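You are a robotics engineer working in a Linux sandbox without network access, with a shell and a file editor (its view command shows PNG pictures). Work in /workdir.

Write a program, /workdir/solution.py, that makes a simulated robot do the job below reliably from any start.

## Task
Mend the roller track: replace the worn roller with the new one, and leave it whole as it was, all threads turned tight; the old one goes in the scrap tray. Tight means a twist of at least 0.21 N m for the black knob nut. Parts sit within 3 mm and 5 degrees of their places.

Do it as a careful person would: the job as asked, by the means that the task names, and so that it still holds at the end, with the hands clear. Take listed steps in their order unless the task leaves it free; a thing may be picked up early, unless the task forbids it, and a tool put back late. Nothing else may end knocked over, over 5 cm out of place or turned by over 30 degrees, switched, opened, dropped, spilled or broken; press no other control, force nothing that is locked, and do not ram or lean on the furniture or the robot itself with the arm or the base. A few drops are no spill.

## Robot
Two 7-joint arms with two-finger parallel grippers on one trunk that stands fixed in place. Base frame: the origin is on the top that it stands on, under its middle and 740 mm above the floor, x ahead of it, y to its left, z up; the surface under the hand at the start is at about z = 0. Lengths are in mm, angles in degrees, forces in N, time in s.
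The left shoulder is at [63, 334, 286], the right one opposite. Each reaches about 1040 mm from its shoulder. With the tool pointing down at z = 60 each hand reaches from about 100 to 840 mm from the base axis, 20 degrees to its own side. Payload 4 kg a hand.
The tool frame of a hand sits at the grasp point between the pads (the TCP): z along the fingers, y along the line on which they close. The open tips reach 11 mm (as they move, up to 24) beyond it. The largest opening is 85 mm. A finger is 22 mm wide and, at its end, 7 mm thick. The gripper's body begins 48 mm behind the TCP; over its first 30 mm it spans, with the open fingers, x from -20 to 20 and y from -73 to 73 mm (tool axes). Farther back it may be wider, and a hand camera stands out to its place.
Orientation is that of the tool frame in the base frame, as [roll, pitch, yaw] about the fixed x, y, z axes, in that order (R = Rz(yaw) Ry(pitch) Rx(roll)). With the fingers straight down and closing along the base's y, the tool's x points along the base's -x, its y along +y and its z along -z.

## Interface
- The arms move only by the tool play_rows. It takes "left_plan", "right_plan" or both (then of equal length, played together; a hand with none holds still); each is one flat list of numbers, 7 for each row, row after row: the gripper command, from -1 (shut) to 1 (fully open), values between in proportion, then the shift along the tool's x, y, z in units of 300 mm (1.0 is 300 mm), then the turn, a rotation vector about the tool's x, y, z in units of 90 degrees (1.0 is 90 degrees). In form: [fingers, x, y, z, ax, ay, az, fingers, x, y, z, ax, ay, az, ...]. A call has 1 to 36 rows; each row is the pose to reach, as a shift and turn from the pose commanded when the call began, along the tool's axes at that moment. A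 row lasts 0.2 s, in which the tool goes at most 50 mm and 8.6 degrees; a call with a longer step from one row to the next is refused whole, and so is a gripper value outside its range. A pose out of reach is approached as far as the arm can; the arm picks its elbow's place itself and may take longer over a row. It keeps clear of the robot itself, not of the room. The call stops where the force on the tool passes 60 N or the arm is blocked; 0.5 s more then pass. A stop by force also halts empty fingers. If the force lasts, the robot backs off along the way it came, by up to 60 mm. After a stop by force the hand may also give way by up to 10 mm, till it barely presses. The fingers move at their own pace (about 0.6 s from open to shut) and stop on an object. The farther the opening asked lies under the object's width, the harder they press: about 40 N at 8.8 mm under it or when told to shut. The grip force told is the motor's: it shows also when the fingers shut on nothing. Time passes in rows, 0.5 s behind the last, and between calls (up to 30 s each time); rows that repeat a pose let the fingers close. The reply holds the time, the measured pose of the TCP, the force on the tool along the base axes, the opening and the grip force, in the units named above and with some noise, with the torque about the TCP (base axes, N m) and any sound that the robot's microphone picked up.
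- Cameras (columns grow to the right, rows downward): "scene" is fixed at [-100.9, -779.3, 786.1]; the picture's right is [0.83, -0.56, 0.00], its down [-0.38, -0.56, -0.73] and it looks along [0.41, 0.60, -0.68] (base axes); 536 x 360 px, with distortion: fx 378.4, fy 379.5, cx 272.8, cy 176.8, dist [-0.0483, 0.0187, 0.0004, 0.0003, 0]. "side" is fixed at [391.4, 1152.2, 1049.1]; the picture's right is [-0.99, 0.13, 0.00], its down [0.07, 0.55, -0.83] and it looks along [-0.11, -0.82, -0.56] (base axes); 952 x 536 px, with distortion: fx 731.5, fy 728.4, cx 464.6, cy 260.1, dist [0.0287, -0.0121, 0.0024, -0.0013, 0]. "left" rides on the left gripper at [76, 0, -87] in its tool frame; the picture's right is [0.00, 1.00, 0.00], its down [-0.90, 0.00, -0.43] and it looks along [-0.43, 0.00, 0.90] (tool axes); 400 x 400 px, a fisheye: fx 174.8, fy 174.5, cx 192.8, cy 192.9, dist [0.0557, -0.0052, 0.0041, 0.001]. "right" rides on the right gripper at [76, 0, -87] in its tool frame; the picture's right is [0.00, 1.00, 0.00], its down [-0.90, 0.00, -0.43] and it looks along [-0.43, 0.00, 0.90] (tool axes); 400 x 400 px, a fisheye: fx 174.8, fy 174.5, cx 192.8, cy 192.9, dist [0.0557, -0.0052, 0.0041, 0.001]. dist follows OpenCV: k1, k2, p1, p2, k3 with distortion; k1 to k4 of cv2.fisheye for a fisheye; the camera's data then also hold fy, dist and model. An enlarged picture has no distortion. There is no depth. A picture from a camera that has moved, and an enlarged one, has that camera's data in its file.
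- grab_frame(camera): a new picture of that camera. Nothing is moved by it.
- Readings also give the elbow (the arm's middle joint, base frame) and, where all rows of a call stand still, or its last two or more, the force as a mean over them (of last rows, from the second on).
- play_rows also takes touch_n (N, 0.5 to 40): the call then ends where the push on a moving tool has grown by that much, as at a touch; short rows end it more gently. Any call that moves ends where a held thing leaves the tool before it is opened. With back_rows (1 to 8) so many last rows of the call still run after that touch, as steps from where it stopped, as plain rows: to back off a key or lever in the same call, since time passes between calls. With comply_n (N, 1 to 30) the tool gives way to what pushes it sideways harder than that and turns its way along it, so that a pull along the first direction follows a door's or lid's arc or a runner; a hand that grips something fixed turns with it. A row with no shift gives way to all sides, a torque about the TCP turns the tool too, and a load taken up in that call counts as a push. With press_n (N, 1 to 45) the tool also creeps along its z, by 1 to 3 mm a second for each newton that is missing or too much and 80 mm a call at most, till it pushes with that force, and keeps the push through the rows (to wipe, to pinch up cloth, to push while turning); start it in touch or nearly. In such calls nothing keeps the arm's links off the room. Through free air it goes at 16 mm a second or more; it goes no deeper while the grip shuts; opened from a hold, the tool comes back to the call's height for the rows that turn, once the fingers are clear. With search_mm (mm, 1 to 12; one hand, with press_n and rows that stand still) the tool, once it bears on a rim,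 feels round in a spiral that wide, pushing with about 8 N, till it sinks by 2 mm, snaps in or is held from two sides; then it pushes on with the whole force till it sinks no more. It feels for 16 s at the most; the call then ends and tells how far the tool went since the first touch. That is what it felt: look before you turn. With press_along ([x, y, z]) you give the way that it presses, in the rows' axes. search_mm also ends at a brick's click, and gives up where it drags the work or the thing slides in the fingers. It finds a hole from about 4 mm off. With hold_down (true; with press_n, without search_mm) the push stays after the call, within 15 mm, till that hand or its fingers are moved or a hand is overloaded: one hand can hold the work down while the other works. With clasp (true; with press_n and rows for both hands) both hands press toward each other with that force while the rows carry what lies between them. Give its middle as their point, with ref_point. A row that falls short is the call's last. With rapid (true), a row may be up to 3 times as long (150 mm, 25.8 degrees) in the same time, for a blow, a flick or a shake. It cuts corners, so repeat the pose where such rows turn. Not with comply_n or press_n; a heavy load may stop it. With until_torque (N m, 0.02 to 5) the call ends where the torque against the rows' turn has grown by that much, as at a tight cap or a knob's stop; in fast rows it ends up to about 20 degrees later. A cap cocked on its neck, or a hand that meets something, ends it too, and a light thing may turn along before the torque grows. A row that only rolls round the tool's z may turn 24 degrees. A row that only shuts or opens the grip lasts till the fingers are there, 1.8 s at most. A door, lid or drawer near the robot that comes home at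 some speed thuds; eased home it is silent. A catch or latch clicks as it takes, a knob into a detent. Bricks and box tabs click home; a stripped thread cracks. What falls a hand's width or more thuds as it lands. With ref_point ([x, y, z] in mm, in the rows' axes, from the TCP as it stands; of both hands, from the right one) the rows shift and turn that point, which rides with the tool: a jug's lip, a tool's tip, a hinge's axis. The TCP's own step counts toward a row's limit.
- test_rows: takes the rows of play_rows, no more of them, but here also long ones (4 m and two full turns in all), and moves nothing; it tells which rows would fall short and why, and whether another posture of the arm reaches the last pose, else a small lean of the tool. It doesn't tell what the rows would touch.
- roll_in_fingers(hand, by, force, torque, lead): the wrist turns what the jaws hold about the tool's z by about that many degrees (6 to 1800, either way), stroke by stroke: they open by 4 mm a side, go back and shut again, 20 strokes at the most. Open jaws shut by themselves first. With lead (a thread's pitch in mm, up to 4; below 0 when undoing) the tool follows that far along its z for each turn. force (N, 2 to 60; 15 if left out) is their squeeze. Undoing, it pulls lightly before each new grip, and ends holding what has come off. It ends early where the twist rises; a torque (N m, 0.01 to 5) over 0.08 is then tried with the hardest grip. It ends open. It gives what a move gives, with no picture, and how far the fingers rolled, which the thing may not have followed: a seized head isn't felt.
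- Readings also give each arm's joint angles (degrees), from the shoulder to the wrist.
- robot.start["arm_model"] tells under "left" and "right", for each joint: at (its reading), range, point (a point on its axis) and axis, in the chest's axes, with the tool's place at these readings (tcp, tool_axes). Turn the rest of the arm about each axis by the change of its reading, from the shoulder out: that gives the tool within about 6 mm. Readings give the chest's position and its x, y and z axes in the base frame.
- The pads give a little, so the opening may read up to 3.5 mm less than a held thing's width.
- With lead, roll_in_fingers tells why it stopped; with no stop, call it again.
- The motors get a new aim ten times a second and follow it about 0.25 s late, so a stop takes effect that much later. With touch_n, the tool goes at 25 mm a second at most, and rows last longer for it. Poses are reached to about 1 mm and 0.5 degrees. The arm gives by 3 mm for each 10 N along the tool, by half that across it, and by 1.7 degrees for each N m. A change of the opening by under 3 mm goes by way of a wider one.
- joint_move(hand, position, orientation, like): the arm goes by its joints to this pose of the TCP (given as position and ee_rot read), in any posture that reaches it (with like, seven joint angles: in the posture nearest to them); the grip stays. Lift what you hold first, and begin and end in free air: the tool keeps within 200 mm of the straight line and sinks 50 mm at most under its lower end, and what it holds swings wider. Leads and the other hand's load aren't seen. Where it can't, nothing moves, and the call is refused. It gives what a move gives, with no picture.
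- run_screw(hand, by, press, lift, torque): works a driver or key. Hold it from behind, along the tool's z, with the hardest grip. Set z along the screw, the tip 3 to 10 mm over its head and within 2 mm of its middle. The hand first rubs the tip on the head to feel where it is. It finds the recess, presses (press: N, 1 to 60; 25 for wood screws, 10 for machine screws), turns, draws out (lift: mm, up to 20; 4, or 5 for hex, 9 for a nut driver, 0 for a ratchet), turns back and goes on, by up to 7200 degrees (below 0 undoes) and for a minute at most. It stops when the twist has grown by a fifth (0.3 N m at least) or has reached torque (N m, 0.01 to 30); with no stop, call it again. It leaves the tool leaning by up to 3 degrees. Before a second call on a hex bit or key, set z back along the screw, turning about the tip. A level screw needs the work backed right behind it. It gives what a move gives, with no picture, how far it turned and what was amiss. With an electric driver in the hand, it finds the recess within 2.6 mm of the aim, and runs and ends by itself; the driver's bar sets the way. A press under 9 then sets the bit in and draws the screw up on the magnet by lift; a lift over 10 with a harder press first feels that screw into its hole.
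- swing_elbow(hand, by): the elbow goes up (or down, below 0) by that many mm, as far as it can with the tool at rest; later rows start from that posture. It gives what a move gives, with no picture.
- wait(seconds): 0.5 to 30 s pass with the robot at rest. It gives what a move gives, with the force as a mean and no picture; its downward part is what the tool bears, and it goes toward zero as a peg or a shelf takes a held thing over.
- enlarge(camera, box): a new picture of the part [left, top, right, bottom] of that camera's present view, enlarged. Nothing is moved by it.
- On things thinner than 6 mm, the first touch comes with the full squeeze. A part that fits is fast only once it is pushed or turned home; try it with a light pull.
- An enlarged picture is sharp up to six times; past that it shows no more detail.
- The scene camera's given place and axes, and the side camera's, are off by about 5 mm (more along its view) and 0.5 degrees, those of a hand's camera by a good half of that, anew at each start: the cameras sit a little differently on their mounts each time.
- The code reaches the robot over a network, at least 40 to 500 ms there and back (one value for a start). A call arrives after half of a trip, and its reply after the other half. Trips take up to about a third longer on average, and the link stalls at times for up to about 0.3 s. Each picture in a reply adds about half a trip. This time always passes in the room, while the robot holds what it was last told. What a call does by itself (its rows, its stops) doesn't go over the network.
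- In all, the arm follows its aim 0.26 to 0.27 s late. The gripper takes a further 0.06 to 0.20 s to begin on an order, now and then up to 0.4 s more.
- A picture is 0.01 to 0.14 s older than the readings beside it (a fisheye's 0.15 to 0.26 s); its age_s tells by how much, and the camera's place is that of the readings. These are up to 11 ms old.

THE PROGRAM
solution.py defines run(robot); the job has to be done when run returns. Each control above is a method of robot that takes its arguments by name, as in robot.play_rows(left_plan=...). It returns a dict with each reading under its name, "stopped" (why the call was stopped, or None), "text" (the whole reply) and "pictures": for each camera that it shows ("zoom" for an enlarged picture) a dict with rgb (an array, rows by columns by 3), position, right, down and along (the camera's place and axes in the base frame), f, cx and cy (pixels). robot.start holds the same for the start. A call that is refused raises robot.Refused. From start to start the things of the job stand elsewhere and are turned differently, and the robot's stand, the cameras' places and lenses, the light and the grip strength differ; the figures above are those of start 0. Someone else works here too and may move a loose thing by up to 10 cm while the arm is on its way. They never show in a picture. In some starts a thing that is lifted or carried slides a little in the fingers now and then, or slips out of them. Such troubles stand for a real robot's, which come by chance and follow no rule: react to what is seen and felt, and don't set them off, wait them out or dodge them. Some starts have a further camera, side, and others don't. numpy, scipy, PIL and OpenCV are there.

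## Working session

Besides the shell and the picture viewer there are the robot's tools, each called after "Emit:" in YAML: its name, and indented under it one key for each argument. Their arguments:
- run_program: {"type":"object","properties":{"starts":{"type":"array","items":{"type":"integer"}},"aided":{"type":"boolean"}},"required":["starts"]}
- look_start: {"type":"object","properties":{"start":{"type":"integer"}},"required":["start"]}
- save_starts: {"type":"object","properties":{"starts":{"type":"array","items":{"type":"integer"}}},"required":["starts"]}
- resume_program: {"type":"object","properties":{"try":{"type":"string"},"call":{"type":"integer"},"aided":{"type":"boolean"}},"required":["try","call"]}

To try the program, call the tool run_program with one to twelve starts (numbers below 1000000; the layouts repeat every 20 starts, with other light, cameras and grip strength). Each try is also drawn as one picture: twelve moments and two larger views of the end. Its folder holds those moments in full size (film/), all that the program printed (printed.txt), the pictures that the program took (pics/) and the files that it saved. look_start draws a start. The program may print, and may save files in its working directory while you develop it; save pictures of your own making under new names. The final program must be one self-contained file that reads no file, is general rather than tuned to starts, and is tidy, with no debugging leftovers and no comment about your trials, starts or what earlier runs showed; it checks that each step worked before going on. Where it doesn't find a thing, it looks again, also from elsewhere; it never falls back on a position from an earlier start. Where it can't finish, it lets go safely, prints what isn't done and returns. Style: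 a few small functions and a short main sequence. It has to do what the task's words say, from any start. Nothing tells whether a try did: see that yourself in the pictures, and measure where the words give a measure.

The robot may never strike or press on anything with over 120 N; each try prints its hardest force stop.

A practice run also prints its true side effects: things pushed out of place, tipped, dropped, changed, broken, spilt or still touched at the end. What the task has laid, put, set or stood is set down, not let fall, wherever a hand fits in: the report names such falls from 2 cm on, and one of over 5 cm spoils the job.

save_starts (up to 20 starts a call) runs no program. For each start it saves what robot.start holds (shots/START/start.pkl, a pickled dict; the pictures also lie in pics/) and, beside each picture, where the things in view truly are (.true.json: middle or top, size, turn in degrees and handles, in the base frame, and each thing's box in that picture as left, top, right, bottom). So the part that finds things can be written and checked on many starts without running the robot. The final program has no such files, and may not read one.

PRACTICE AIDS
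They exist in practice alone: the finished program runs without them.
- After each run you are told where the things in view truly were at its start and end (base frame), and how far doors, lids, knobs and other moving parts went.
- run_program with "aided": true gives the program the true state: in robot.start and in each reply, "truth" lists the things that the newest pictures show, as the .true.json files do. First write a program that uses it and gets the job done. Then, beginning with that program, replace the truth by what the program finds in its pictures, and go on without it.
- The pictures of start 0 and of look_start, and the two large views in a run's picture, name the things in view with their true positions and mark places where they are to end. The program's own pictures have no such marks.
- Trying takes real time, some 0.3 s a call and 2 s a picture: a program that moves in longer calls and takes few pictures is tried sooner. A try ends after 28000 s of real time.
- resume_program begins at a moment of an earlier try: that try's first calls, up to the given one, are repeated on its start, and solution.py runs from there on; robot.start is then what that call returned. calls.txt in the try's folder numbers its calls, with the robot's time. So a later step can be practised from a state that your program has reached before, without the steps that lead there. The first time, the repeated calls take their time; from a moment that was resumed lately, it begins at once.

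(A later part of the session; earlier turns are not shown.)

Emit:
run_program:
  starts: [3,0,13,4,16,14]
  aided: true

```text
start 3: the program ran to its end; ended at 994 s after 327 calls; force stops 0; side effects: none; picture: runs/019_start3/film.png
truly, at the start (base frame, mm): roller middle [240.0, 65.0, 36.0], turned -90.0 degrees; roller middle [240.0, 15.0, 36.0], turned -90.0 degrees; roller middle [240.0, -35.0, 36.0], turned -90.0 degrees; roller middle [240.0, -85.0, 36.0], turned -90.0 degrees; roller middle [129.0, 192.0, 28.0], turned -61.0 degrees; roller middle [240.0, -185.0, 36.0], turned -90.0 degrees; guide rail middle [172.0, -60.0, 54.0], turned -90.0 degrees; guide rail middle [308.0, -60.0, 54.0], turned -90.0 degrees; black knob nut middle [172.0, -60.0, 70.0], turned -90.0 degrees; black knob nut middle [308.0, -60.0, 70.0], turned -90.0 degrees; worn roller middle [240.0, -135.0, 36.0], turned -90.0 degrees; scrap tray top [250.0, -360.0, 4.0], turned -90.0 degrees; leaflet middle [482.0, -10.0, 133.0], turned -87.0 degrees; scrap tray middle [250.0, -360.0, 18.0], turned -90.0 degrees
truly, at the end (base frame, mm): roller middle [240.0, 65.0, 36.0], turned -90.0 degrees; roller middle [240.0, 15.0, 36.0], turned -90.0 degrees; roller middle [240.0, -35.0, 36.0], turned -90.0 degrees; roller middle [240.0, -85.0, 36.0], turned -90.0 degrees; roller middle [240.0, -135.0, 36.0], turned -90.0 degrees; roller middle [240.0, -185.0, 36.0], turned -90.0 degrees; guide rail middle [172.0, -60.0, 54.0], turned -90.0 degrees; guide rail middle [308.0, -59.0, 54.0], turned -90.0 degrees; black knob nut middle [172.0, -60.0, 69.0], turned -88.0 degrees; black knob nut middle [308.0, -60.0, 69.0], turned -109.0 degrees; worn roller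 middle [251.0, -364.0, 18.0], turned -90.0 degrees; scrap tray top [250.0, -360.0, 4.0], turned -90.0 degrees; leaflet middle [482.0, -10.0, 133.0], turned -87.0 degrees; roller rest middle [129.0, 192.0, 17.0], turned -61.0 degrees; scrap tray middle [250.0, -360.0, 18.0], turned -90.0 degrees; contact head middle [320.0, 570.0, 29.0], turned -90.0 degrees
 
END  993.5 searches 2

start 0: the program ran to its end; ended at 1155 s after 352 calls; force stops 0; side effects: none; picture: runs/019_start0/film.png
truly, at the start (base frame, mm): roller middle [290.0, -85.0, 36.0], turned -90.0 degrees; roller middle [290.0, -135.0, 36.0], turned -90.0 degrees; roller middle [290.0, -185.0, 36.0], turned -90.0 degrees; roller middle [290.0, -235.0, 36.0], turned -90.0 degrees; roller middle [256.0, 106.0, 28.0], turned -89.0 degrees; roller middle [290.0, -335.0, 36.0], turned -90.0 degrees; guide rail middle [222.0, -210.0, 54.0], turned -90.0 degrees; guide rail middle [358.0, -210.0, 54.0], turned -90.0 degrees; black knob nut middle [222.0, -210.0, 70.0], turned -90.0 degrees; black knob nut middle [358.0, -210.0, 70.0], turned -90.0 degrees; worn roller middle [290.0, -285.0, 36.0], turned -90.0 degrees; scrap tray top [300.0, -510.0, 4.0], turned -90.0 degrees; scrap tray middle [300.0, -510.0, 18.0], turned -90.0 degrees; leaflet middle [537.0, -214.0, 133.0], turned -99.0 degrees; roller rest middle [256.0, 107.0, 17.0], turned -89.0 degrees
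truly, at the end (base frame, mm): roller middle [290.0, -85.0, 36.0], turned -90.0 degrees; roller middle [290.0, -135.0, 36.0], turned -90.0 degrees; roller middle [290.0, -185.0, 36.0], turned -90.0 degrees; roller middle [290.0, -235.0, 36.0], turned -90.0 degrees; roller middle [290.0, -285.0, 36.0], turned -90.0 degrees; roller middle [290.0, -335.0, 36.0], turned -90.0 degrees; guide rail middle [223.0, -210.0, 54.0], turned -90.0 degrees; guide rail middle [358.0, -210.0, 54.0], turned -90.0 degrees; black knob nut middle [222.0, -210.0, 69.0], turned -105.0 degrees; black knob nut middle [358.0, -210.0, 69.0], turned -134.0 degrees; worn roller middle [301.0, -508.0, 18.0], turned -90.0 degrees; scrap tray top [300.0, -510.0, 4.0], turned -90.0 degrees; leaflet middle [537.0, -214.0, 133.0], turned -99.0 degrees; scrap tray middle [300.0, -510.0, 18.0], turned -90.0 degrees; roller rest middle [256.0, 106.0, 17.0], turned -89.0 degrees
 
END 1154.8 searches 0

start 13: the program ran to its end; ended at 1207 s after 421 calls; force stops 0; side effects: none; picture: runs/019_start13/film.png
truly, at the start (base frame, mm): roller middle [240.0, -285.0, 36.0], turned -90.0 degrees; roller middle [240.0, -335.0, 36.0], turned -90.0 degrees; roller middle [240.0, -385.0, 36.0], turned -90.0 degrees; roller middle [240.0, -435.0, 36.0], turned -90.0 degrees; roller middle [112.0, -135.0, 28.0], turned -59.0 degrees; roller middle [240.0, -535.0, 36.0], turned -90.0 degrees; guide rail middle [172.0, -410.0, 54.0], turned -90.0 degrees; guide rail middle [308.0, -410.0, 54.0], turned -90.0 degrees; black knob nut middle [172.0, -410.0, 70.0], turned -90.0 degrees; black knob nut middle [308.0, -410.0, 70.0], turned -90.0 degrees; worn roller middle [240.0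, -485.0, 36.0], turned -90.0 degrees; scrap tray top [250.0, -710.0, 4.0], turned -90.0 degrees; leaflet middle [492.0, -503.0, 133.0], turned -81.0 degrees; signal lamp middle [320.0, 120.0, 45.0], turned -90.0 degrees; scrap tray middle [250.0, -710.0, 18.0], turned -90.0 degrees; contact head middle [320.0, 170.0, 29.0], turned -90.0 degrees
truly, at the end (base frame, mm): roller middle [240.0, -285.0, 36.0], turned -90.0 degrees; roller middle [240.0, -335.0, 36.0], turned -90.0 degrees; roller middle [240.0, -385.0, 36.0], turned -90.0 degrees; roller middle [240.0, -435.0, 36.0], turned -90.0 degrees; roller middle [240.0, -485.0, 36.0], turned -90.0 degrees; roller middle [240.0, -535.0, 36.0], turned -90.0 degrees; guide rail middle [172.0, -409.0, 54.0], turned -90.0 degrees; guide rail middle [308.0, -411.0, 54.0], turned -90.0 degrees; black knob nut middle [172.0, -410.0, 69.0], turned -87.0 degrees; black knob nut middle [308.0, -410.0, 69.0], turned -97.0 degrees; worn roller middle [252.0, -713.0, 18.0], turned -90.0 degrees; scrap tray top [250.0, -710.0, 4.0], turned -90.0 degrees; leaflet middle [492.0, -503.0, 133.0], turned -81.0 degrees; roller rest middle [111.0, -134.0, 17.0], turned -60.0 degrees; scrap tray middle [250.0, -710.0, 18.0], turned -90.0 degrees; yellow cell nest middle [225.0, 742.0, 6.0], turned -90.0 degrees
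 542.0 Trouble: the new roller is not gripped where it should be.
 573.1 Trouble: the new roller is not gripped where it should be.
 984.3 Trouble: the near knob did not come up. 
END 1206.6 searches 2

start 4: the program ran to its end; ended at 953 s after 343 calls; force stops 0; side effects: none; picture: runs/019_start4/film.png
truly, at the start (base frame, mm): roller middle [240.0, -135.0, 36.0], turned -90.0 degrees; roller middle [240.0, -185.0, 36.0], turned -90.0 degrees; roller middle [240.0, -235.0, 36.0], turned -90.0 degrees; roller middle [240.0, -285.0, 36.0], turned -90.0 degrees; roller middle [303.0, 35.0, 28.0], turned -79.0 degrees; roller middle [240.0, -385.0, 36.0], turned -90.0 degrees; guide rail middle [172.0, -260.0, 54.0], turned -90.0 degrees; guide rail middle [308.0, -260.0, 54.0], turned -90.0 degrees; black knob nut middle [172.0, -260.0, 70.0], turned -90.0 degrees; black knob nut middle [308.0, -260.0, 70.0], turned -90.0 degrees; worn roller middle [240.0, -335.0, 36.0], turned -90.0 degrees; scrap tray top [250.0, -560.0, 4.0], turned -90.0 degrees; leaflet middle [474.0, -287.0, 133.0], turned -92.0 degrees; scrap tray middle [250.0, -560.0, 18.0], turned -90.0 degrees; roller rest middle [303.0, 36.0, 17.0], turned -79.0 degrees; signal lamp middle [320.0, 270.0, 45.0], turned -90.0 degrees
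truly, at the end (base frame, mm): roller middle [240.0, -135.0, 36.0], turned -90.0 degrees; roller middle [240.0, -185.0, 36.0], turned -90.0 degrees; roller middle [240.0, -235.0, 36.0], turned -90.0 degrees; roller middle [240.0, -285.0, 36.0], turned -90.0 degrees; roller middle [240.0, -335.0, 36.0], turned -90.0 degrees; roller middle [240.0, -385.0, 36.0], turned -90.0 degrees; guide rail middle [124.0, 148.0, 8.0], turned 0.0 degrees; guide rail middle [349.0, -363.0, 8.0], turned -85.0 degrees; black knob nut middle [171.0, -56.0, 8.0], turned 22.0 degrees; black knob nut middle [172.0, 77.0, 8.0], turned -37.0 degrees; worn roller middle [249.0, -562.0, 18.0], turned -90.0 degrees; scrap tray top [250.0, -560.0, 4.0], turned -90.0 degrees; leaflet middle [474.0, -287.0, 133.0], turned -92.0 degrees; scrap tray middle [250.0, -560.0, 18.0], turned -90.0 degrees; roller rest middle [303.0, 36.0, 17.0], turned -79.0 degrees
 710.1 Trouble: the far rail is not in the fingers.
 771.0 Trouble: the far rail is not in the fingers.
 831.6 Trouble: the far rail is not in the fingers.
 891.5 Trouble: the far rail is not in the fingers.
 950.8 Trouble: the far rail is not in the fingers.
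 953.1 Stopped, as a step went wrong again and again. Not done: put in the far rail, put in the near rail, screw on the far knob, screw on the near knob. 
END  953.1 searches 0

start 16: the program ran to its end; ended at 908 s after 321 calls; force stops 0; side effects: none; picture: runs/019_start16/film.png
truly, at the start (base frame, mm): roller middle [240.0, 65.0, 36.0], turned -90.0 degrees; roller middle [240.0, 15.0, 36.0], turned -90.0 degrees; roller middle [240.0, -35.0, 36.0], turned -90.0 degrees; roller middle [240.0, -85.0, 36.0], turned -90.0 degrees; roller middle [132.0, 214.0, 28.0], turned -89.0 degrees; roller middle [240.0, -185.0, 36.0], turned -90.0 degrees; guide rail middle [172.0, -60.0, 54.0], turned -90.0 degrees; guide rail middle [308.0, -60.0, 54.0], turned -90.0 degrees; black knob nut middle [172.0, -60.0, 70.0], turned -90.0 degrees; black knob nut middle [308.0, -60.0, 70.0], turned -90.0 degrees; worn roller middle [240.0, -135.0, 36.0], turned -90.0 degrees; scrap tray top [250.0, -360.0, 4.0], turned -90.0 degrees; leaflet middle [518.0, -63.0, 133.0], turned -85.0 degrees; scrap tray middle [250.0, -360.0, 18.0], turned -90.0 degrees
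truly, at the end (base frame, mm): roller middle [240.0, 65.0, 36.0], turned -90.0 degrees; roller middle [240.0, 15.0, 36.0], turned -90.0 degrees; roller middle [240.0, -35.0, 36.0], turned -90.0 degrees; roller middle [240.0, -85.0, 36.0], turned -90.0 degrees; roller middle [240.0, -135.0, 36.0], turned -90.0 degrees; roller middle [240.0, -185.0, 36.0], turned -90.0 degrees; guide rail middle [172.0, -61.0, 54.0], turned -90.0 degrees; guide rail middle [307.0, -61.0, 54.0], turned -90.0 degrees; black knob nut middle [172.0, -60.0, 69.0], turned -92.0 degrees; black knob nut middle [308.0, -60.0, 69.0], turned -144.0 degrees; worn roller middle [253.0, -365.0, 18.0], turned -90.0 degrees; scrap tray top [250.0, -360.0, 4.0], turned -90.0 degrees; roller rest middle [132.0, 214.0, 17.0], turned -89.0 degrees; leaflet middle [518.0, -63.0, 133.0], turned -85.0 degrees; scrap tray middle [250.0, -360.0, 18.0], turned -90.0 degrees; contact head middle [320.0, 570.0, 29.0], turned -90.0 degrees
 
END  908.4 searches 1

start 14: the program ran to its end; ended at 987 s after 396 calls; force stops 0; side effects: none; picture: runs/019_start14/film.png
truly, at the start (base frame, mm): roller middle [240.0, -185.0, 36.0], turned -90.0 degrees; roller middle [240.0, -235.0, 36.0], turned -90.0 degrees; roller middle [240.0, -285.0, 36.0], turned -90.0 degrees; roller middle [240.0, -335.0, 36.0], turned -90.0 degrees; roller middle [338.0, -43.0, 28.0], turned -97.0 degrees; roller middle [240.0, -435.0, 36.0], turned -90.0 degrees; guide rail middle [172.0, -310.0, 54.0], turned -90.0 degrees; guide rail middle [308.0, -310.0, 54.0], turned -90.0 degrees; black knob nut middle [172.0, -310.0, 70.0], turned -90.0 degrees; black knob nut middle [308.0, -310.0, 70.0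], turned -90.0 degrees; worn roller middle [240.0, -385.0, 36.0], turned -90.0 degrees; scrap tray top [250.0, -610.0, 4.0], turned -90.0 degrees; roller rest middle [338.0, -43.0, 17.0], turned -97.0 degrees; leaflet middle [498.0, -330.0, 133.0], turned -91.0 degrees; scrap tray middle [250.0, -610.0, 18.0], turned -90.0 degrees; signal lamp middle [320.0, 220.0, 45.0], turned -90.0 degrees
truly, at the end (base frame, mm): roller middle [240.0, -185.0, 36.0], turned -90.0 degrees; roller middle [240.0, -235.0, 36.0], turned -90.0 degrees; roller middle [240.0, -285.0, 36.0], turned -90.0 degrees; roller middle [240.0, -335.0, 36.0], turned -90.0 degrees; roller middle [239.0, -385.0, 36.0], turned -90.0 degrees; roller middle [240.0, -435.0, 36.0], turned -90.0 degrees; guide rail middle [101.0, -661.0, 8.0], turned -90.0 degrees; guide rail middle [308.0, -311.0, 54.0], turned -90.0 degrees; black knob nut middle [160.0, -18.0, 8.0], turned -112.0 degrees; black knob nut middle [160.0, -80.0, 8.0], turned -58.0 degrees; worn roller middle [253.0, -612.0, 18.0], turned -90.0 degrees; scrap tray top [250.0, -610.0, 4.0], turned -90.0 degrees; scrap tray middle [250.0, -610.0, 18.0], turned -90.0 degrees; yellow cell nest middle [225.0, 842.0, 6.0], turned -90.0 degrees
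 725.6 Trouble: the arm did not get where it was sent.
 791.8 Trouble: the arm did not get where it was sent.
 856.5 Trouble: the arm did not get where it was sent.
 923.1 Trouble: there is no way to move the near rail.
 985.5 Trouble: there is no way to move the near rail.
 987.2 Stopped, as a step went wrong again and again. Not done: put in the near rail, screw on the far knob, screw on the near knob. 
END  987.2 searches 0
```

```bash
cd /workdir/runs && cut -c1-300 019_start4/log.txt | grep -v ' twist \|take_posture' | awk '$1>330 && $1<790'
```

```text
 386.3    f 5 ['touch_n'] [ 308.4 -259.5  118.6  155.8    0.    -0. ] lag [-0.5 -0.4 -0.1] F [-0.3, -0.5, 0.0] Tz 0.0 gap 27.6 43.0 J [-40  44 -86 134  55  58  74]  
 386.3   choose far knob pick [ 307.9 -259.9  118.5  155.8   -0.    -0. ] place [172.   76.   26.  134.9   0.   -0. ] target [172.   76.    7.5 134.9   0.    0. ]
 398.9    f 33 ['touch_n'] [172.3  76.8  26.2 134.7   0.1  -0.1] lag [-0.3 -0.8 -5.2] F [0.3, -0.2, 0.8] Tz 0.01 gap 27.6 42.6 J [ 42  53 -52 110  58  48   9] stopped in row 33 (right hand): the force on the tool changed by as much as was asked; the commanded pose now lies on the row's li 
 398.9   lower  True
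 401.5 > survey  {'wide': False}
 415.0 > take_off near rail 
 422.5   choose near rail pick [ 171.9 -252.6   75.8   89.9   32.    -0. ] place [116.8 148.   29.8 179.9  32.   -0. ] target [124.  148.    8.   -0.1   0.    0. ]
 425.1   fit v017 guide rail guess [ 171.9 -259.7   54.   -90.1    0.     0. ] -> [ 172.2 -259.7   54.   -90.1    0.     0. ] sup 1.00 ('TRUE', [172.0, -260.0, 54.0], -90.0, 0) 
 429.1    f 10 ['touch_n'] [ 172.8 -252.8   75.7   89.9   32.     0.1] lag [-0.6  0.2  0.1] F [0.2, -0.2, -0.5] Tz -0.02 gap 37.8 0.1 J [ 52  32 -17 139  29  45  -6]  
 430.3   fit v018 guide rail guess [ 172.2 -259.7   54.   -90.1    0.     0. ] -> [ 172.6 -259.6   53.9  -90.2   -0.1    0. ] sup 0.86 ('TRUE', [173.0, -260.0, 54.0], -90.0, 0) 
 433.3    f 10 ['touch_n'] [ 173.3 -251.9  122.6   89.9   31.9    0.1] lag [-1.1 -0.7 -0.8] F [-0.2, -0.8, -1.2] Tz 0.0 gap 18.1 42.8 J [ 48  23 -20 137  23  55   2]  
 447.5    f 33 ['touch_n'] [116.7 147.5  30.  179.8  32.    0. ] lag [ 0.1  0.5 -5.2] F [0.4, -0.7, 1.9] Tz 0.02 gap 18.1 42.7 J [ 85  54 -29  97  63  65  30] stopped in row 33 (right hand): the force on the tool changed by as much as was asked; the commanded pose now lies on the row's li 
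 447.5   lower  True
 450.1 > survey  {'wide': False}
 463.4 > take_off far rail 
 473.4   choose far rail pick [ 307.9 -259.9   73.5  -90.1    0.    -0. ] place [  88.  -668.    27.5  -90.1    0.    -0. ] target [  88.  -668.     8.   -90.1    0.     0. ]
 476.0   fit v022 guide rail guess [ 307.9 -259.9   54.   -90.1    0.     0. ] -> [ 307.3 -260.    54.   -90.2    0.     0. ] sup 1.00 ('TRUE', [308.0, -260.0, 54.0], -90.0, 0) 
 479.9    f 10 ['touch_n'] [ 307.1 -259.9   73.6  -90.3    0.     0.1] lag [ 0.2 -0.1 -0.1] F [0.0, 0.4, -0.4] Tz 0.0 gap 38.2 0.0 J [   9   21   -8  139    8   20 -115]  
 481.1   fit v023 guide rail guess [ 307.3 -260.    54.   -90.2    0.     0. ] -> [ 306.9 -260.2   54.4  -90.3   -0.3    0. ] sup 1.00 ('TRUE', [307.0, -260.0, 54.0], -90.0, 0) 
 484.1    f 10 ['touch_n'] [ 307.7 -259.7  120.6  -90.4    0.     0.1] lag [-0.4 -0.3 -1.1] F [0.2, -0.2, -0.5] Tz -0.02 gap 18.0 43.0 J [   7   13  -10  135    4   32 -111]  
 486.6    f 21 [] [ 315.7 -460.6  118.7  -90.3    0.2    0. ] lag [-227.7 -207.4    0.8] F [-0.1, -0.4, 1.0] Tz 0.01 gap 0.0 33.8 J [-29  16  -2 131   1  34 -64] stopped in row 10 (right hand): the held thing left the tool; the commanded pose is now the measured one 
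 486.6 !! Trouble: the arm did not get where it was sent.
 486.6 > recover  
 489.1 > survey  {'wide': False}
 502.5   fit v026 guide rail guess [ 315.7 -460.5   99.2  -90.3    0.     0. ] -> [ 324.9 -455.    99.2  -85.3    0.     0. ] sup 0.11 ('TRUE', [349.0, -363.0, 8.0], -85.0, 0) 
 502.5   locate guide rail 4 fits -> [ 349.3 -362.6    8.   -85.1    0.     0. ] ('TRUE', [349.0, -363.0, 8.0], -85.0, 0)
 502.5 > take_off far rail 
 502.5 > survey  {'wide': False}
 515.4 > scrap worn roller 
 515.4   fit v029 scrap tray guess [ 249.5 -560.2   17.5   -0.     0.     0. ] -> [ 250.3 -560.    17.5   -0.1    0.     0. ] sup 0.72 ('TRUE', [250.0, -560.0, 18.0], -90.0, 0) 
 515.4   locate scrap tray 1 fits -> [ 250.3 -560.    17.5   -0.1    0.     0. ] ('TRUE', [250.0, -560.0, 18.0], -90.0, 0)
 519.2   choose worn roller pick [ 242.6 -334.8   53.3   -0.1   12.    -0. ] place [ 253.1 -560.    34.8   -0.1   12.    -0. ] target [ 250.3 -560.    17.5   -0.1    0.     0. ]
 525.0    f 13 ['touch_n'] [ 243.6 -334.3   53.6   -0.1   11.8    0.2] lag [-1.  -0.5 -0.3] F [-0.3, -0.5, -0.4] Tz 0.0 gap 37.9 0.0 J [ -6  26  -6 142   7  24  -6]  
 529.5    f 13 ['touch_n'] [ 241.5 -335.4  116.9   -0.2   12.    -0. ] lag [1.1 0.6 0.4] F [0.5, 0.9, -1.3] Tz -0.04 gap 27.4 42.8 J [ -9  14  -9 138   3  41  -2]  
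 532.3   fit v030 scrap tray guess [ 250.3 -560.    17.5   -0.1    0.     0. ] -> [ 249.9 -559.6   17.5    0.     0.     0. ] sup 0.67 ('TRUE', [250.0, -560.0, 18.0], -90.0, 0) 
 532.3   locate scrap tray 6 fits -> [ 250.  -559.9   17.5   -0.1    0.     0. ] ('TRUE', [250.0, -560.0, 18.0], -90.0, 0)
 543.7    f 30 ['touch_n'] [ 253.  -560.2   35.7   -0.2   12.1    0. ] lag [ 0.1  0.2 -5.9] F [0.8, -0.3, -0.3] Tz 0.01 gap 27.4 42.9 J [-38  34   5 126  11  30  32] stopped in row 30 (right hand): the force on the tool changed by as much as was asked; the commanded pose now lies on the row's li 
 543.7   lower  True
 546.9   fit v031 scrap tray guess [ 250.3 -560.    17.5   -0.1    0.     0. ] -> [ 249.6 -559.8   17.5    0.2    0.     0. ] sup 0.66 ('TRUE', [250.0, -560.0, 18.0], -90.0, 0) 
 546.9   locate scrap tray 5 fits -> [ 249.3 -561.    13.7    0.2    0.9    0. ] ('TRUE', [250.0, -560.0, 18.0], -90.0, 0)
 546.9 > survey  {'wide': False}
 561.4   fit v034 roller guess [302.2  34.9  28.   11.2   0.    0. ] -> [302.9  35.3  28.   11.2   0.    0. ] sup 0.89 ('TRUE', [303.0, 35.0, 28.0], -79.0, 90) 
 561.4   locate roller 1 fits -> [302.9  35.3  28.   11.2   0.    0. ] ('TRUE', [303.0, 35.0, 28.0], -79.0, 90)
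 561.4 > put_in new roller 
 564.7   choose new roller pick [305.6  35.9  45.3  11.2  12.   -0. ] place [ 242.6 -334.8   53.3   -0.1   12.    -0. ] target [ 239.8 -334.8   36.    -0.1    0.     0. ]
 567.2   fit v035 roller guess [302.9  35.3  28.   11.2   0.    0. ] -> [302.3  35.2  28.   11.1   0.    0. ] sup 0.93 ('TRUE', [303.0, 35.0, 28.0], -79.0, 90) 
 572.2    f 15 ['touch_n'] [305.3  36.3  45.8  11.2  12.   -0. ] lag [-0.3 -0.6 -0.5] F [0.8, 0.0, -0.3] Tz 0.01 gap 37.7 0.0 J [ 56  43   9  98 -18  50 -26]  
 573.4   fit v036 roller guess [302.3  35.2  28.   11.1   0.    0. ] -> [302.3  35.9  27.7  11.3   0.6   0. ] sup 0.96 ('TRUE', [302.0, 36.0, 28.0], -79.0, 90) 
 577.5    f 15 ['touch_n'] [305.   35.4 117.   11.2  12.   -0. ] lag [0.  0.3 0.3] F [0.0, -0.3, -0.8] Tz -0.05 gap 27.8 42.7 J [ 57  36  10  95 -15  60 -28]  
 581.3   fit v037 roller guess [ 239.3 -335.    99.7   -0.     0.     0.2] -> [ 239.5 -334.8   99.6   -0.1    0.1    0.2] sup 0.78 ('TRUE', [239.0, -335.0, 99.0], -90.0, 90) 
 587.9    f 23 ['touch_n'] [ 242.3 -335.5   54.2    0.    12.     0.2] lag [ 0.3  0.7 -5.9] F [0.0, -0.7, -1.8] Tz 0.03 gap 27.8 42.7 J [ 12  26  17 143 -16  25  20] stopped in row 23 (right hand): the force on the tool changed by as much as was asked; the commanded pose now lies on the row's li 
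 587.9   lower  True
 590.9   fit v038 roller guess [ 239.8 -334.8   36.    -0.1    0.     0. ] -> [ 238.7 -335.2   36.    -0.1    0.     0. ] sup 0.86 ('TRUE', [240.0, -335.0, 36.0], -90.0, 90) 
 590.9 > survey  {'wide': False}
 605.3   fit v041 guide rail guess [ 349.3 -362.6    8.   -85.1    0.     0. ] -> [ 348.9 -362.2    8.   -85.1    0.     0. ] sup 0.83 ('TRUE', [349.0, -363.0, 8.0], -85.0, 0) 
 605.3   locate guide rail 1 fits -> [ 348.9 -362.2    8.   -85.1    0.     0. ] ('TRUE', [349.0, -363.0, 8.0], -85.0, 0)
 605.3 > put_in far rail 
 611.5   choose far rail pick [ 344.6 -312.4   27.5   94.9    0.    -0. ] place [ 308.  -209.9   73.5   89.9    0.    -0. ] target [ 307.9 -259.9   54.   -90.1    0.     0. ]
 614.1   fit v042 guide rail guess [ 348.9 -362.2    8.   -85.1    0.     0. ] -> [ 349.  -362.1    8.   -85.1    0.     0. ] sup 1.00 ('TRUE', [349.0, -363.0, 8.0], -85.0, 0) 
 618.8    f 19 ['touch_n'] [ 344.2 -312.7   63.    95.     0.1    0.1] lag [  0.6   0.4 -35.5] F [-0.7, -0.7, 1.0] Tz -0.01 gap 37.5 0.5 J [  2  25  -1 135   2  20  90] stopped in row 14 (right hand): the force on the tool changed by as much as was asked; the commanded pose now lies on the row's li 
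 618.8 !! Trouble: the far rail is not in the fingers.
 618.8 > recover  
 621.0 > survey  {'wide': False}
 635.9   fit v045 guide rail guess [ 349.  -362.1    8.   -85.1    0.     0. ] -> [ 348.9 -362.5    8.   -85.1    0.     0. ] sup 0.83 ('TRUE', [349.0, -363.0, 8.0], -85.0, 0) 
 635.9   locate guide rail 1 fits -> [ 348.9 -362.5    8.   -85.1    0.     0. ] ('TRUE', [349.0, -363.0, 8.0], -85.0, 0)
 635.9 > put_in far rail 
 641.9   choose far rail pick [ 344.7 -312.7   27.5   94.9    0.    -0. ] place [ 308.  -209.9   73.5   89.9    0.    -0. ] target [ 307.9 -259.9   54.   -90.1    0.     0. ]
 644.4   fit v046 guide rail guess [ 348.9 -362.5    8.   -85.1    0.     0. ] -> [ 348.8 -362.6    8.   -85.1    0.     0. ] sup 1.00 ('TRUE', [349.0, -363.0, 8.0], -85.0, 0) 
 649.1    f 19 ['touch_n'] [ 344.1 -312.7   62.9   95.     0.1    0.1] lag [  0.5  -0.  -35.4] F [-0.6, -0.1, 0.7] Tz 0.0 gap 37.5 0.8 J [  3  25   0 135   0  20  92] stopped in row 14 (right hand): the force on the tool changed by as much as was asked; the commanded pose now lies on the row's li 
 649.1 !! Trouble: the far rail is not in the fingers.
 649.1 > recover  
 651.4 > survey  {'wide': True}
 696.3   fit v053 guide rail guess [ 348.8 -362.6    8.   -85.1    0.     0. ] -> [ 348.8 -362.7    8.   -85.1    0.     0. ] sup 0.90 ('TRUE', [349.0, -363.0, 8.0], -85.0, 0) 
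 696.3   locate guide rail 1 fits -> [ 348.8 -362.7    8.   -85.1    0.     0. ] ('TRUE', [349.0, -363.0, 8.0], -85.0, 0)
 696.3 > put_in far rail 
 702.8   choose far rail pick [ 344.6 -312.8   27.5   94.9    0.    -0. ] place [ 308.  -209.9   73.5   89.9    0.    -0. ] target [ 307.9 -259.9   54.   -90.1    0.     0. ]
 705.3   fit v054 guide rail guess [ 348.8 -362.7    8.   -85.1    0.     0. ] -> [ 348.9 -362.6    8.   -85.2    0.     0. ] sup 1.00 ('TRUE', [349.0, -363.0, 8.0], -85.0, 0) 
 710.1    f 19 ['touch_n'] [ 344.1 -313.    62.8   94.7   -0.1    0.2] lag [  0.6   0.3 -35.3] F [-1.7, -0.8, -0.2] Tz 0.01 gap 38.1 0.7 J [  2  25  -1 135   1  20  90] stopped in row 14 (right hand): the force on the tool changed by as much as was asked; the commanded pose now lies on the row's li 
 710.1 !! Trouble: the far rail is not in the fingers.
 710.1 > recover  
 712.3 > survey  {'wide': True}
 757.1   fit v061 guide rail guess [ 348.9 -362.6    8.   -85.2    0.     0. ] -> [ 349.  -362.7    8.   -85.1    0.     0. ] sup 0.90 ('TRUE', [349.0, -363.0, 8.0], -85.0, 0) 
 757.1   locate guide rail 1 fits -> [ 349.  -362.7    8.   -85.1    0.     0. ] ('TRUE', [349.0, -363.0, 8.0], -85.0, 0)
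 757.1 > put_in far rail 
 763.8   choose far rail pick [ 344.7 -312.9   27.5   94.9    0.    -0. ] place [ 308.  -209.9   73.5   89.9    0.    -0. ] target [ 307.9 -259.9   54.   -90.1    0.     0. ]
 766.3   fit v062 guide rail guess [ 349.  -362.7    8.   -85.1    0.     0. ] -> [ 348.4 -362.     8.   -85.2    0.     0. ] sup 1.00 ('TRUE', [349.0, -363.0, 8.0], -85.0, 0) 
 771.0    f 19 ['touch_n'] [ 343.9 -312.5   62.8   94.8   -0.2    0.3] lag [  0.3   0.3 -35.3] F [0.3, -1.2, 0.9] Tz 0.04 gap 37.8 0.3 J [  3  25   0 135  -1  20  92] stopped in row 14 (right hand): the force on the tool changed by as much as was asked; the commanded pose now lies on the row's li 
 771.0 !! Trouble: the far rail is not in the fingers.
 771.0 > recover  
 773.3 > survey  {'wide': True}
```

View /workdir/runs/019_start4/film.png

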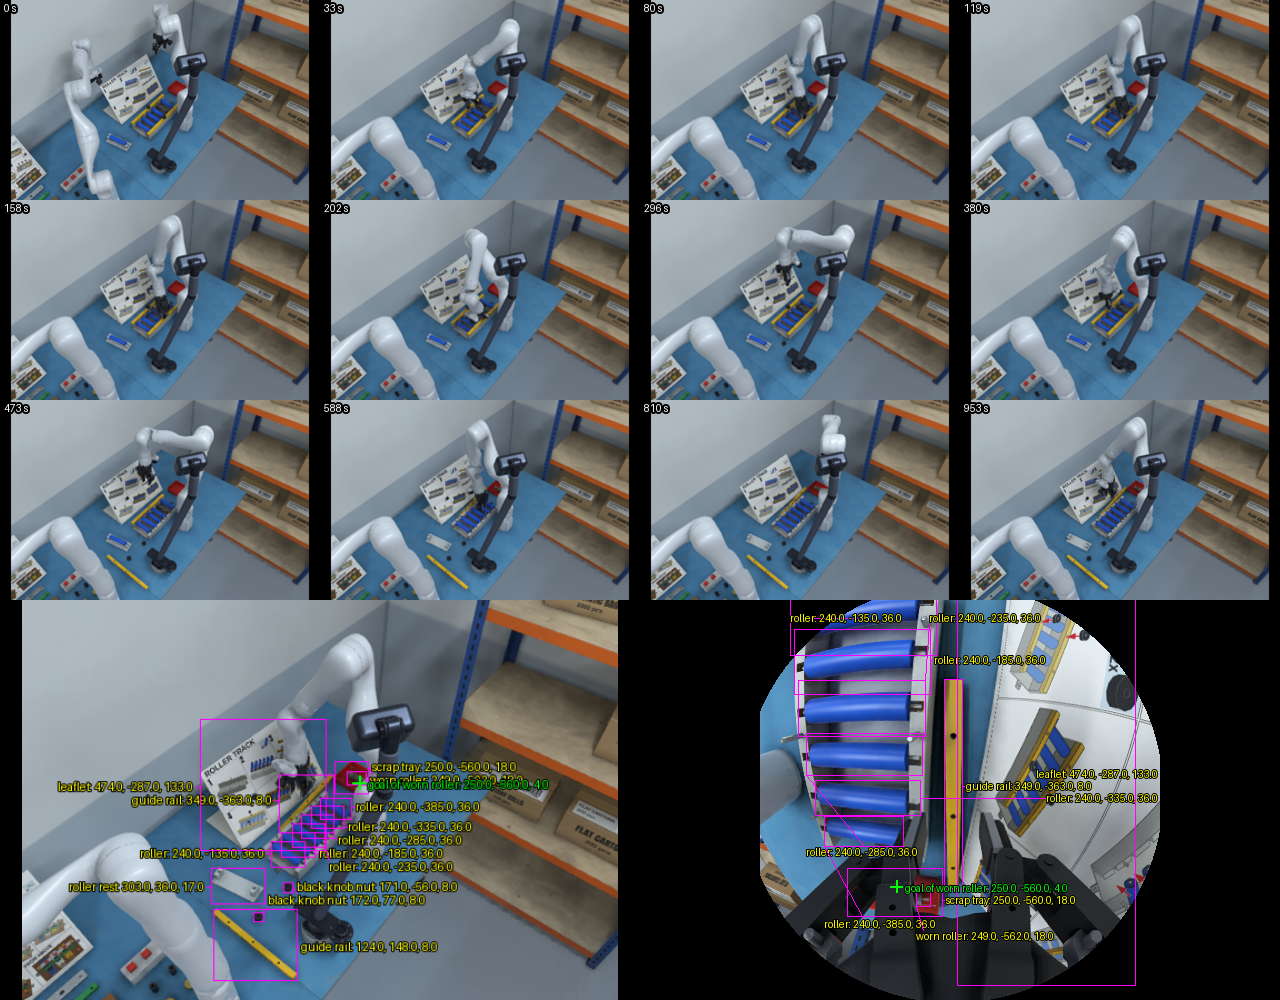

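```bash
cd /workdir/runs && cut -c1-420 019_start14/log.txt | grep -v ' twist ' | grep -v 'take_posture.*True' | awk '($1>380 && $1<470) || ($1>590 && $1<800) || $1=="unreachable"' | head -70
```

```text
 382.6    f 33 ['touch_n'] [160.  -80.2  26.8  90.2  -0.2   0.2] lag [ 0.   0.2 -5.8] F [-0.5, -0.3, 0.7] Tz 0.03 gap 27.3 46.5 J [ 41  37 -37 138  66  23 -45] stopped in row 33 (right hand): the force on the tool changed by as much as was asked; the commanded pose now lies on the row's li 
 382.6   lower  True
 385.6 > survey  {'wide': False}
 400.4 > take_off near rail 
 403.2   choose near rail pick [ 172.1 -368.4   75.4  -89.8   37.    -0. ] place [ 100.2 -726.1   29.4  -89.8   37.    -0. ] target [ 100.  -668.     8.   -89.8    0.     0. ]
 405.6   fit v017 guide rail guess [ 171.9 -310.2   54.   -89.8    0.     0. ] -> [ 172.4 -310.2   54.   -89.9    0.     0. ] sup 0.95 ('TRUE', [172.0, -310.0, 54.0], -90.0, 0) 
 409.5    f 10 ['touch_n'] [ 172.3 -368.1   75.6  -89.8   37.     0.2] lag [ 0.2 -0.3 -0.2] F [0.5, -0.5, 0.4] Tz -0.01 gap 37.9 0.0 J [-72  34 -10 143 -18  38 -11]  
 410.6   fit v018 guide rail guess [ 172.4 -310.2   54.   -89.9    0.     0. ] -> [ 172.6 -308.2   53.6  -89.7    0.5    0. ] sup 0.89 ('TRUE', [172.0, -310.0, 54.0], -90.0, 0) 
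 413.6    f 10 ['touch_n'] [ 172.2 -368.7  121.3  -89.8   36.9    0.2] lag [0.3 0.3 0.1] F [-0.7, 0.0, -0.9] Tz 0.03 gap 18.3 46.6 J [-72  24 -10 141 -17  50 -14]  
 417.2    f 16 [] [ 101.2 -717.8  123.2  -89.7   37.4    0.3] lag [-1.  -8.3 -1.8] F [0.1, 0.7, 0.4] Tz -0.03 gap 18.3 46.7 J [-86  50   0  76  -2  91  -3] stopped in row 16 (right hand): the arm was blocked (forearm on something outside); the commanded pose is now the measured one 
 417.2 !! Trouble: the arm did not get where it was sent.
 417.2 > recover  
 417.2   choose near rail pick [ 101.2 -717.8  123.2  -89.7   37.4    0.3] place [ 100.2 -726.1   29.4  -89.8   37.    -0. ] target [ 100.  -668.     8.   -89.8    0.     0. ]
 418.6    f 4 [] [ 101.2 -717.3  123.5  -89.7   37.5    0.3] lag [-1.  -8.8 -2.1] F [0.5, -0.5, -0.7] Tz -0.03 gap 18.3 46.9 J [-86  50   0  76  -2  91  -3] stopped in row 3 (right hand): the arm was blocked (forearm on something outside); the commanded pose is now the measured one 
 420.3    f 35 ['touch_n'] [ 101.2 -716.2  111.6  -89.7   37.7    0.4] lag [  0.   -1.1 -91.6] F [0.0, -0.1, 0.0] Tz 0.02 gap 18.3 46.6 J [-86  51   0  76  -2  90  -3] stopped in row 6 (right hand): the arm was blocked (forearm on something outside); the commanded pose is now the measured one 
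 422.7    f 1 [] [ 101.9 -712.8  120.6  -89.6   38.4    0.4] lag [-0.7 -3.4  4.4] F [-1.1, -0.1, 0.0] Tz -0.04 gap 38.1 0.0 J [-86  51   0  76  -2  91  -3] stopped in row 1 (right hand): the arm was blocked; the commanded pose is now the measured one 
 422.7 > survey  {'wide': False}
 424.5    f 6 [] [ 101.4 -712.4  313.2  -89.7   37.9    0.3] lag [ 0.5 -0.4  6.8] F [0.0, 0.0, -0.3] Tz -0.04 gap 38.1 0.0 J [-88  39  -4  61  -2 118  -6]  ['right hand out of reach, approached as far as the arm can: row 6 (row 6: joint 6 at its end (1 is at the shoulder); short by 7.0 mm and 1.0 degrees)']
 434.9   fit v021 guide rail guess [ 101.3 -657.8   90.9  -89.9    0.     0. ] -> [ 131.5 -678.8   90.9  -89.9    0.     0. ] sup 0.08 ('TRUE', [101.0, -661.0, 8.0], -90.0, 0) 
 434.9   locate guide rail 3 fits -> [  99.5 -661.1    8.   -89.4    0.     0. ] ('TRUE', [101.0, -661.0, 8.0], -90.0, 0)
 434.9 > take_off near rail 
 434.9 > survey  {'wide': False}
 447.4 > take_off far rail 
 456.2   choose far rail pick [ 307.9 -309.7   73.5   90.2    0.    -0. ] place [220.   52.   27.5  90.2   0.   -0. ] target [220.   52.    8.  -89.8   0.    0. ]
 458.7   fit v025 guide rail guess [ 307.9 -309.7   54.   -89.8    0.     0. ] -> [ 307.6 -309.7   54.   -89.8    0.     0. ] sup 1.00 ('TRUE', [308.0, -310.0, 54.0], -90.0, 0) 
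 462.6    f 10 ['touch_n'] [ 307.3 -310.    73.8   90.3    0.    -0. ] lag [ 0.3  0.3 -0.3] F [-1.1, 0.1, 0.7] Tz 0.01 gap 38.1 0.1 J [  3  20  -2 141   2  19  84]  
 463.8   fit v026 guide rail guess [ 307.6 -309.7   54.   -89.8    0.     0. ] -> [ 307.4 -309.7   54.7  -89.7    0.5    0. ] sup 0.93 ('TRUE', [307.0, -310.0, 54.0], -90.0, 0) 
 466.7    f 10 ['touch_n'] [ 307.8 -310.2  120.    90.3    0.    -0. ] lag [-0.2  0.5 -0.5] F [0.2, 1.5, -0.1] Tz -0.01 gap 18.1 46.9 J [  2  12  -3 137   1  31  85]  
 593.1    f 19 ['touch_n'] [219.7  53.3 119.4  90.6   0.   -0.1] lag [ 0.1 -0.2  0.1] F [-0.6, -0.4, -0.5] Tz -0.02 gap 18.0 46.4 J [ 66  28  -1 108   1  44  23]  
 596.9   fit v044 guide rail guess [ 307.9 -310.1   99.   -89.9   -0.3    0.2] -> [ 307.5 -310.6   99.5  -89.7   -0.3    0.2] sup 1.00 ('TRUE', [308.0, -311.0, 98.0], -90.0, 0) 
 602.2    f 17 ['touch_n'] [ 308.1 -309.9   74.3   90.2   -0.2    0.1] lag [-0.2  0.2 -5.8] F [0.7, 0.8, 0.1] Tz -0.01 gap 18.0 46.7 J [  8  20   5 141  -6  19  92] stopped in row 17 (right hand): the force on the tool changed by as much as was asked; the commanded pose now lies on the row's li 
 602.2   lower  True
 604.5   fit v045 guide rail guess [ 307.9 -309.7   54.   -89.8    0.     0. ] -> [ 308.  -310.8   54.   -89.7    0.     0. ] sup 1.00 ('TRUE', [308.0, -311.0, 54.0], -90.0, 0) 
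 604.5 > survey  {'wide': False}
 618.6   fit v048 guide rail guess [  99.5 -661.1    8.   -89.4    0.     0. ] -> [ 100.  -661.2    8.   -89.5    0.     0. ] sup 0.73 ('TRUE', [101.0, -661.0, 8.0], -90.0, 0) 
 618.6   locate guide rail 1 fits -> [ 100.  -661.2    8.   -89.5    0.     0. ] ('TRUE', [101.0, -661.0, 8.0], -90.0, 0)
 618.6 > put_in near rail 
 618.6   take_posture  ('right', False, array([ 100.5, -719.3,  320. ,  -89.5,   37. ,   -0. ]), array([ 52.,   3., -13., 101.,   1.,  76.,  -0.]))
 626.4    f 27 [] [ 119.5 -715.   321.7  -86.6   35.6   -0.1] lag [-19.   -4.3  -1.7] F [-0.1, -0.2, -0.8] Tz 0.02 gap 38.0 0.1 J [-89  39 -12  60   2 117 -10]  ['right hand out of reach, approached as far as the arm can: row 27 (row 27: joint 6 at its end (1 is at the shoulder); short by 20.0 mm and 3.0 degrees)']
 626.4   take_posture  ('right', False, array([ 100.5, -719.3,  320. ,  -89.5,   37. ,   -0. ]), array([-89.,  39., -12.,  60.,   2., 117., -10.]))
     unreachable [ 100.5 -719.3   29.4  -89.5   37.    -0. ] [ 172.1 -368.4   75.4  -89.8   37.    -0. ] 26 right hand would fall short: row 2 (row 2: joint 6 at its end (1 is at the shoulder); short by 15.0 mm and 3.0 degrees; another posture of the arm reaches the last pose)
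 626.4   take_posture  ('right', False, array([ 100.5, -719.3,  320. ,  -89.5,   37. ,   -0. ]), array([-89.,  39., -12.,  60.,   2., 117., -10.]))
 627.5    f 1 [] [ 113.6 -716.3  321.7  -87.2   35.8    0.5] lag [-13.1  -3.   -1.7] F [-0.1, -0.3, 0.2] Tz -0.02 gap 38.0 0.1 J [-90  39 -12  60   2 118  -9]  ['right hand out of reach, approached as far as the arm can: row 1 (row 1: joint 6 at its end (1 is at the shoulder); short by 14.0 mm and 2.0 degrees)']
 627.5   take_posture  ('right', False, array([ 100.5, -719.3,  320. ,  -89.5,   37. ,   -0. ]), array([-90.,  39., -12.,  60.,   2., 118.,  -9.]))
     unreachable [ 100.5 -719.3   29.4  -89.5   37.    -0. ] [ 172.1 -368.4   75.4  -89.8   37.    -0. ] 28 right hand would fall short: row 2 (row 2: joint 6 at its end (1 is at the shoulder); short by 9.0 mm and 2.0 degrees; another posture of the arm reaches the last pose)
 627.5 !! Trouble: there is no way to move the near rail.
 627.5 > recover  
 629.3 > survey  {'wide': False}
 639.6   fit v051 guide rail guess [ 100.  -661.2    8.   -89.5    0.     0. ] -> [  99.6 -660.5    8.   -89.4    0.     0. ] sup 0.83 ('TRUE', [101.0, -661.0, 8.0], -90.0, 0) 
 639.6   locate guide rail 1 fits -> [  99.6 -660.5    8.   -89.4    0.     0. ] ('TRUE', [101.0, -661.0, 8.0], -90.0, 0)
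 639.6 > put_in near rail 
 639.6   take_posture  ('right', False, array([ 100.2, -718.6,  320. ,  -89.4,   37. ,   -0. ]), array([ 62.,   2.,  -2., 102.,   0.,  76.,   0.]))
 647.2    f 27 [] [ 113.2 -715.5  320.7  -87.    35.8    0.4] lag [-13.   -3.1  -0.7] F [0.0, 0.7, 0.1] Tz -0.01 gap 38.0 0.1 J [-85  38  -1  60  -2 117  -4]  ['right hand out of reach, approached as far as the arm can: row 27 (row 27: joint 6 at its end (1 is at the shoulder); short by 14.0 mm and 2.0 degrees)']
 647.2   take_posture  ('right', False, array([ 100.2, -718.6,  320. ,  -89.4,   37. ,   -0. ]), array([-85.,  38.,  -1.,  60.,  -2., 117.,  -4.]))
     unreachable [ 100.2 -718.6   29.4  -89.4   37.    -0. ] [ 172.1 -368.4   75.4  -89.8   37.    -0. ] 26 right hand would fall short: row 2 (row 2: joint 6 at its end (1 is at the shoulder); short by 9.0 mm and 2.0 degrees; another posture of the arm reaches the last pose)
 647.2   take_posture  ('right', False, array([ 100.2, -718.6,  320. ,  -89.4,   37. ,   -0. ]), array([-85.,  38.,  -1.,  60.,  -2., 117.,  -4.]))
 648.3    f 1 [] [ 108.4 -716.7  322.   -88.    35.8    0.4] lag [-8.2 -1.9 -2. ] F [0.3, -0.1, 0.2] Tz -0.01 gap 38.0 0.0 J [-85  38  -1  60  -2 118  -4]  ['right hand out of reach, approached as far as the arm can: row 1 (row 1: joint 6 at its end (1 is at the shoulder); short by 8.0 mm and 2.0 degrees)']
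 648.3   take_posture  ('right', False, array([ 100.2, -718.6,  320. ,  -89.4,   37. ,   -0. ]), array([-85.,  38.,  -1.,  60.,  -2., 118.,  -4.]))
 648.3   choose near rail pick [ 100.2 -718.6   29.4  -89.4   37.    -0. ] place [ 172.1 -368.4   75.4  -89.8   37.    -0. ] target [ 171.9 -310.2   54.   -89.8    0.     0. ]
 650.8   fit v052 guide rail guess [  99.6 -660.5    8.   -89.4    0.     0. ] -> [ 101.9 -659.4    8.   -89.9    0.     0. ] sup 0.81 ('TRUE', [101.0, -661.0, 8.0], -90.0, 0) 
 656.6    f 19 ['touch_n'] [ 105.8 -719.3   30.5  -89.5   36.5   -0. ] lag [-3.8  1.7 -1.1] F [-0.6, 0.0, 0.4] Tz -0.01 gap 38.0 0.0 J [-85  58   0  78  -3  80  -3]  
 656.6 !! Trouble: the near rail is not in the fingers.
 656.6 > recover  
 659.0 > survey  {'wide': True}
 707.8   fit v059 guide rail guess [ 101.9 -659.4    8.   -89.9    0.     0. ] -> [ 101.6 -661.3    8.   -89.6    0.     0. ] sup 0.54 ('TRUE', [101.0, -661.0, 8.0], -90.0, 0) 
 707.8   locate guide rail 6 fits -> [ 101.6 -661.3    8.   -89.6    0.     0. ] ('TRUE', [101.0, -661.0, 8.0], -90.0, 0)
 707.8 > put_in near rail 
 707.8   take_posture  ('right', False, array([ 101.9, -719.4,  320. ,  -89.6,   37. ,   -0. ]), array([ 52.,   3., -14., 102.,   1.,  76.,  -1.]))
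 722.7    f 27 [] [ 112.8 -716.8  320.9  -87.9   35.6    0.1] lag [-10.9  -2.6  -0.9] F [-0.3, 0.2, -0.3] Tz -0.03 gap 38.0 0.1 J [-85  38  -2  60  -2 117  -5]  ['right hand out of reach, approached as far as the arm can: row 27 (row 27: joint 6 at its end (1 is at the shoulder); short by 11.0 mm and 2.0 degrees)']
 722.7   take_posture  ('right', False, array([ 101.9, -719.4,  320. ,  -89.6,   37. ,   -0. ]), array([-85.,  38.,  -2.,  60.,  -2., 117.,  -5.]))
```

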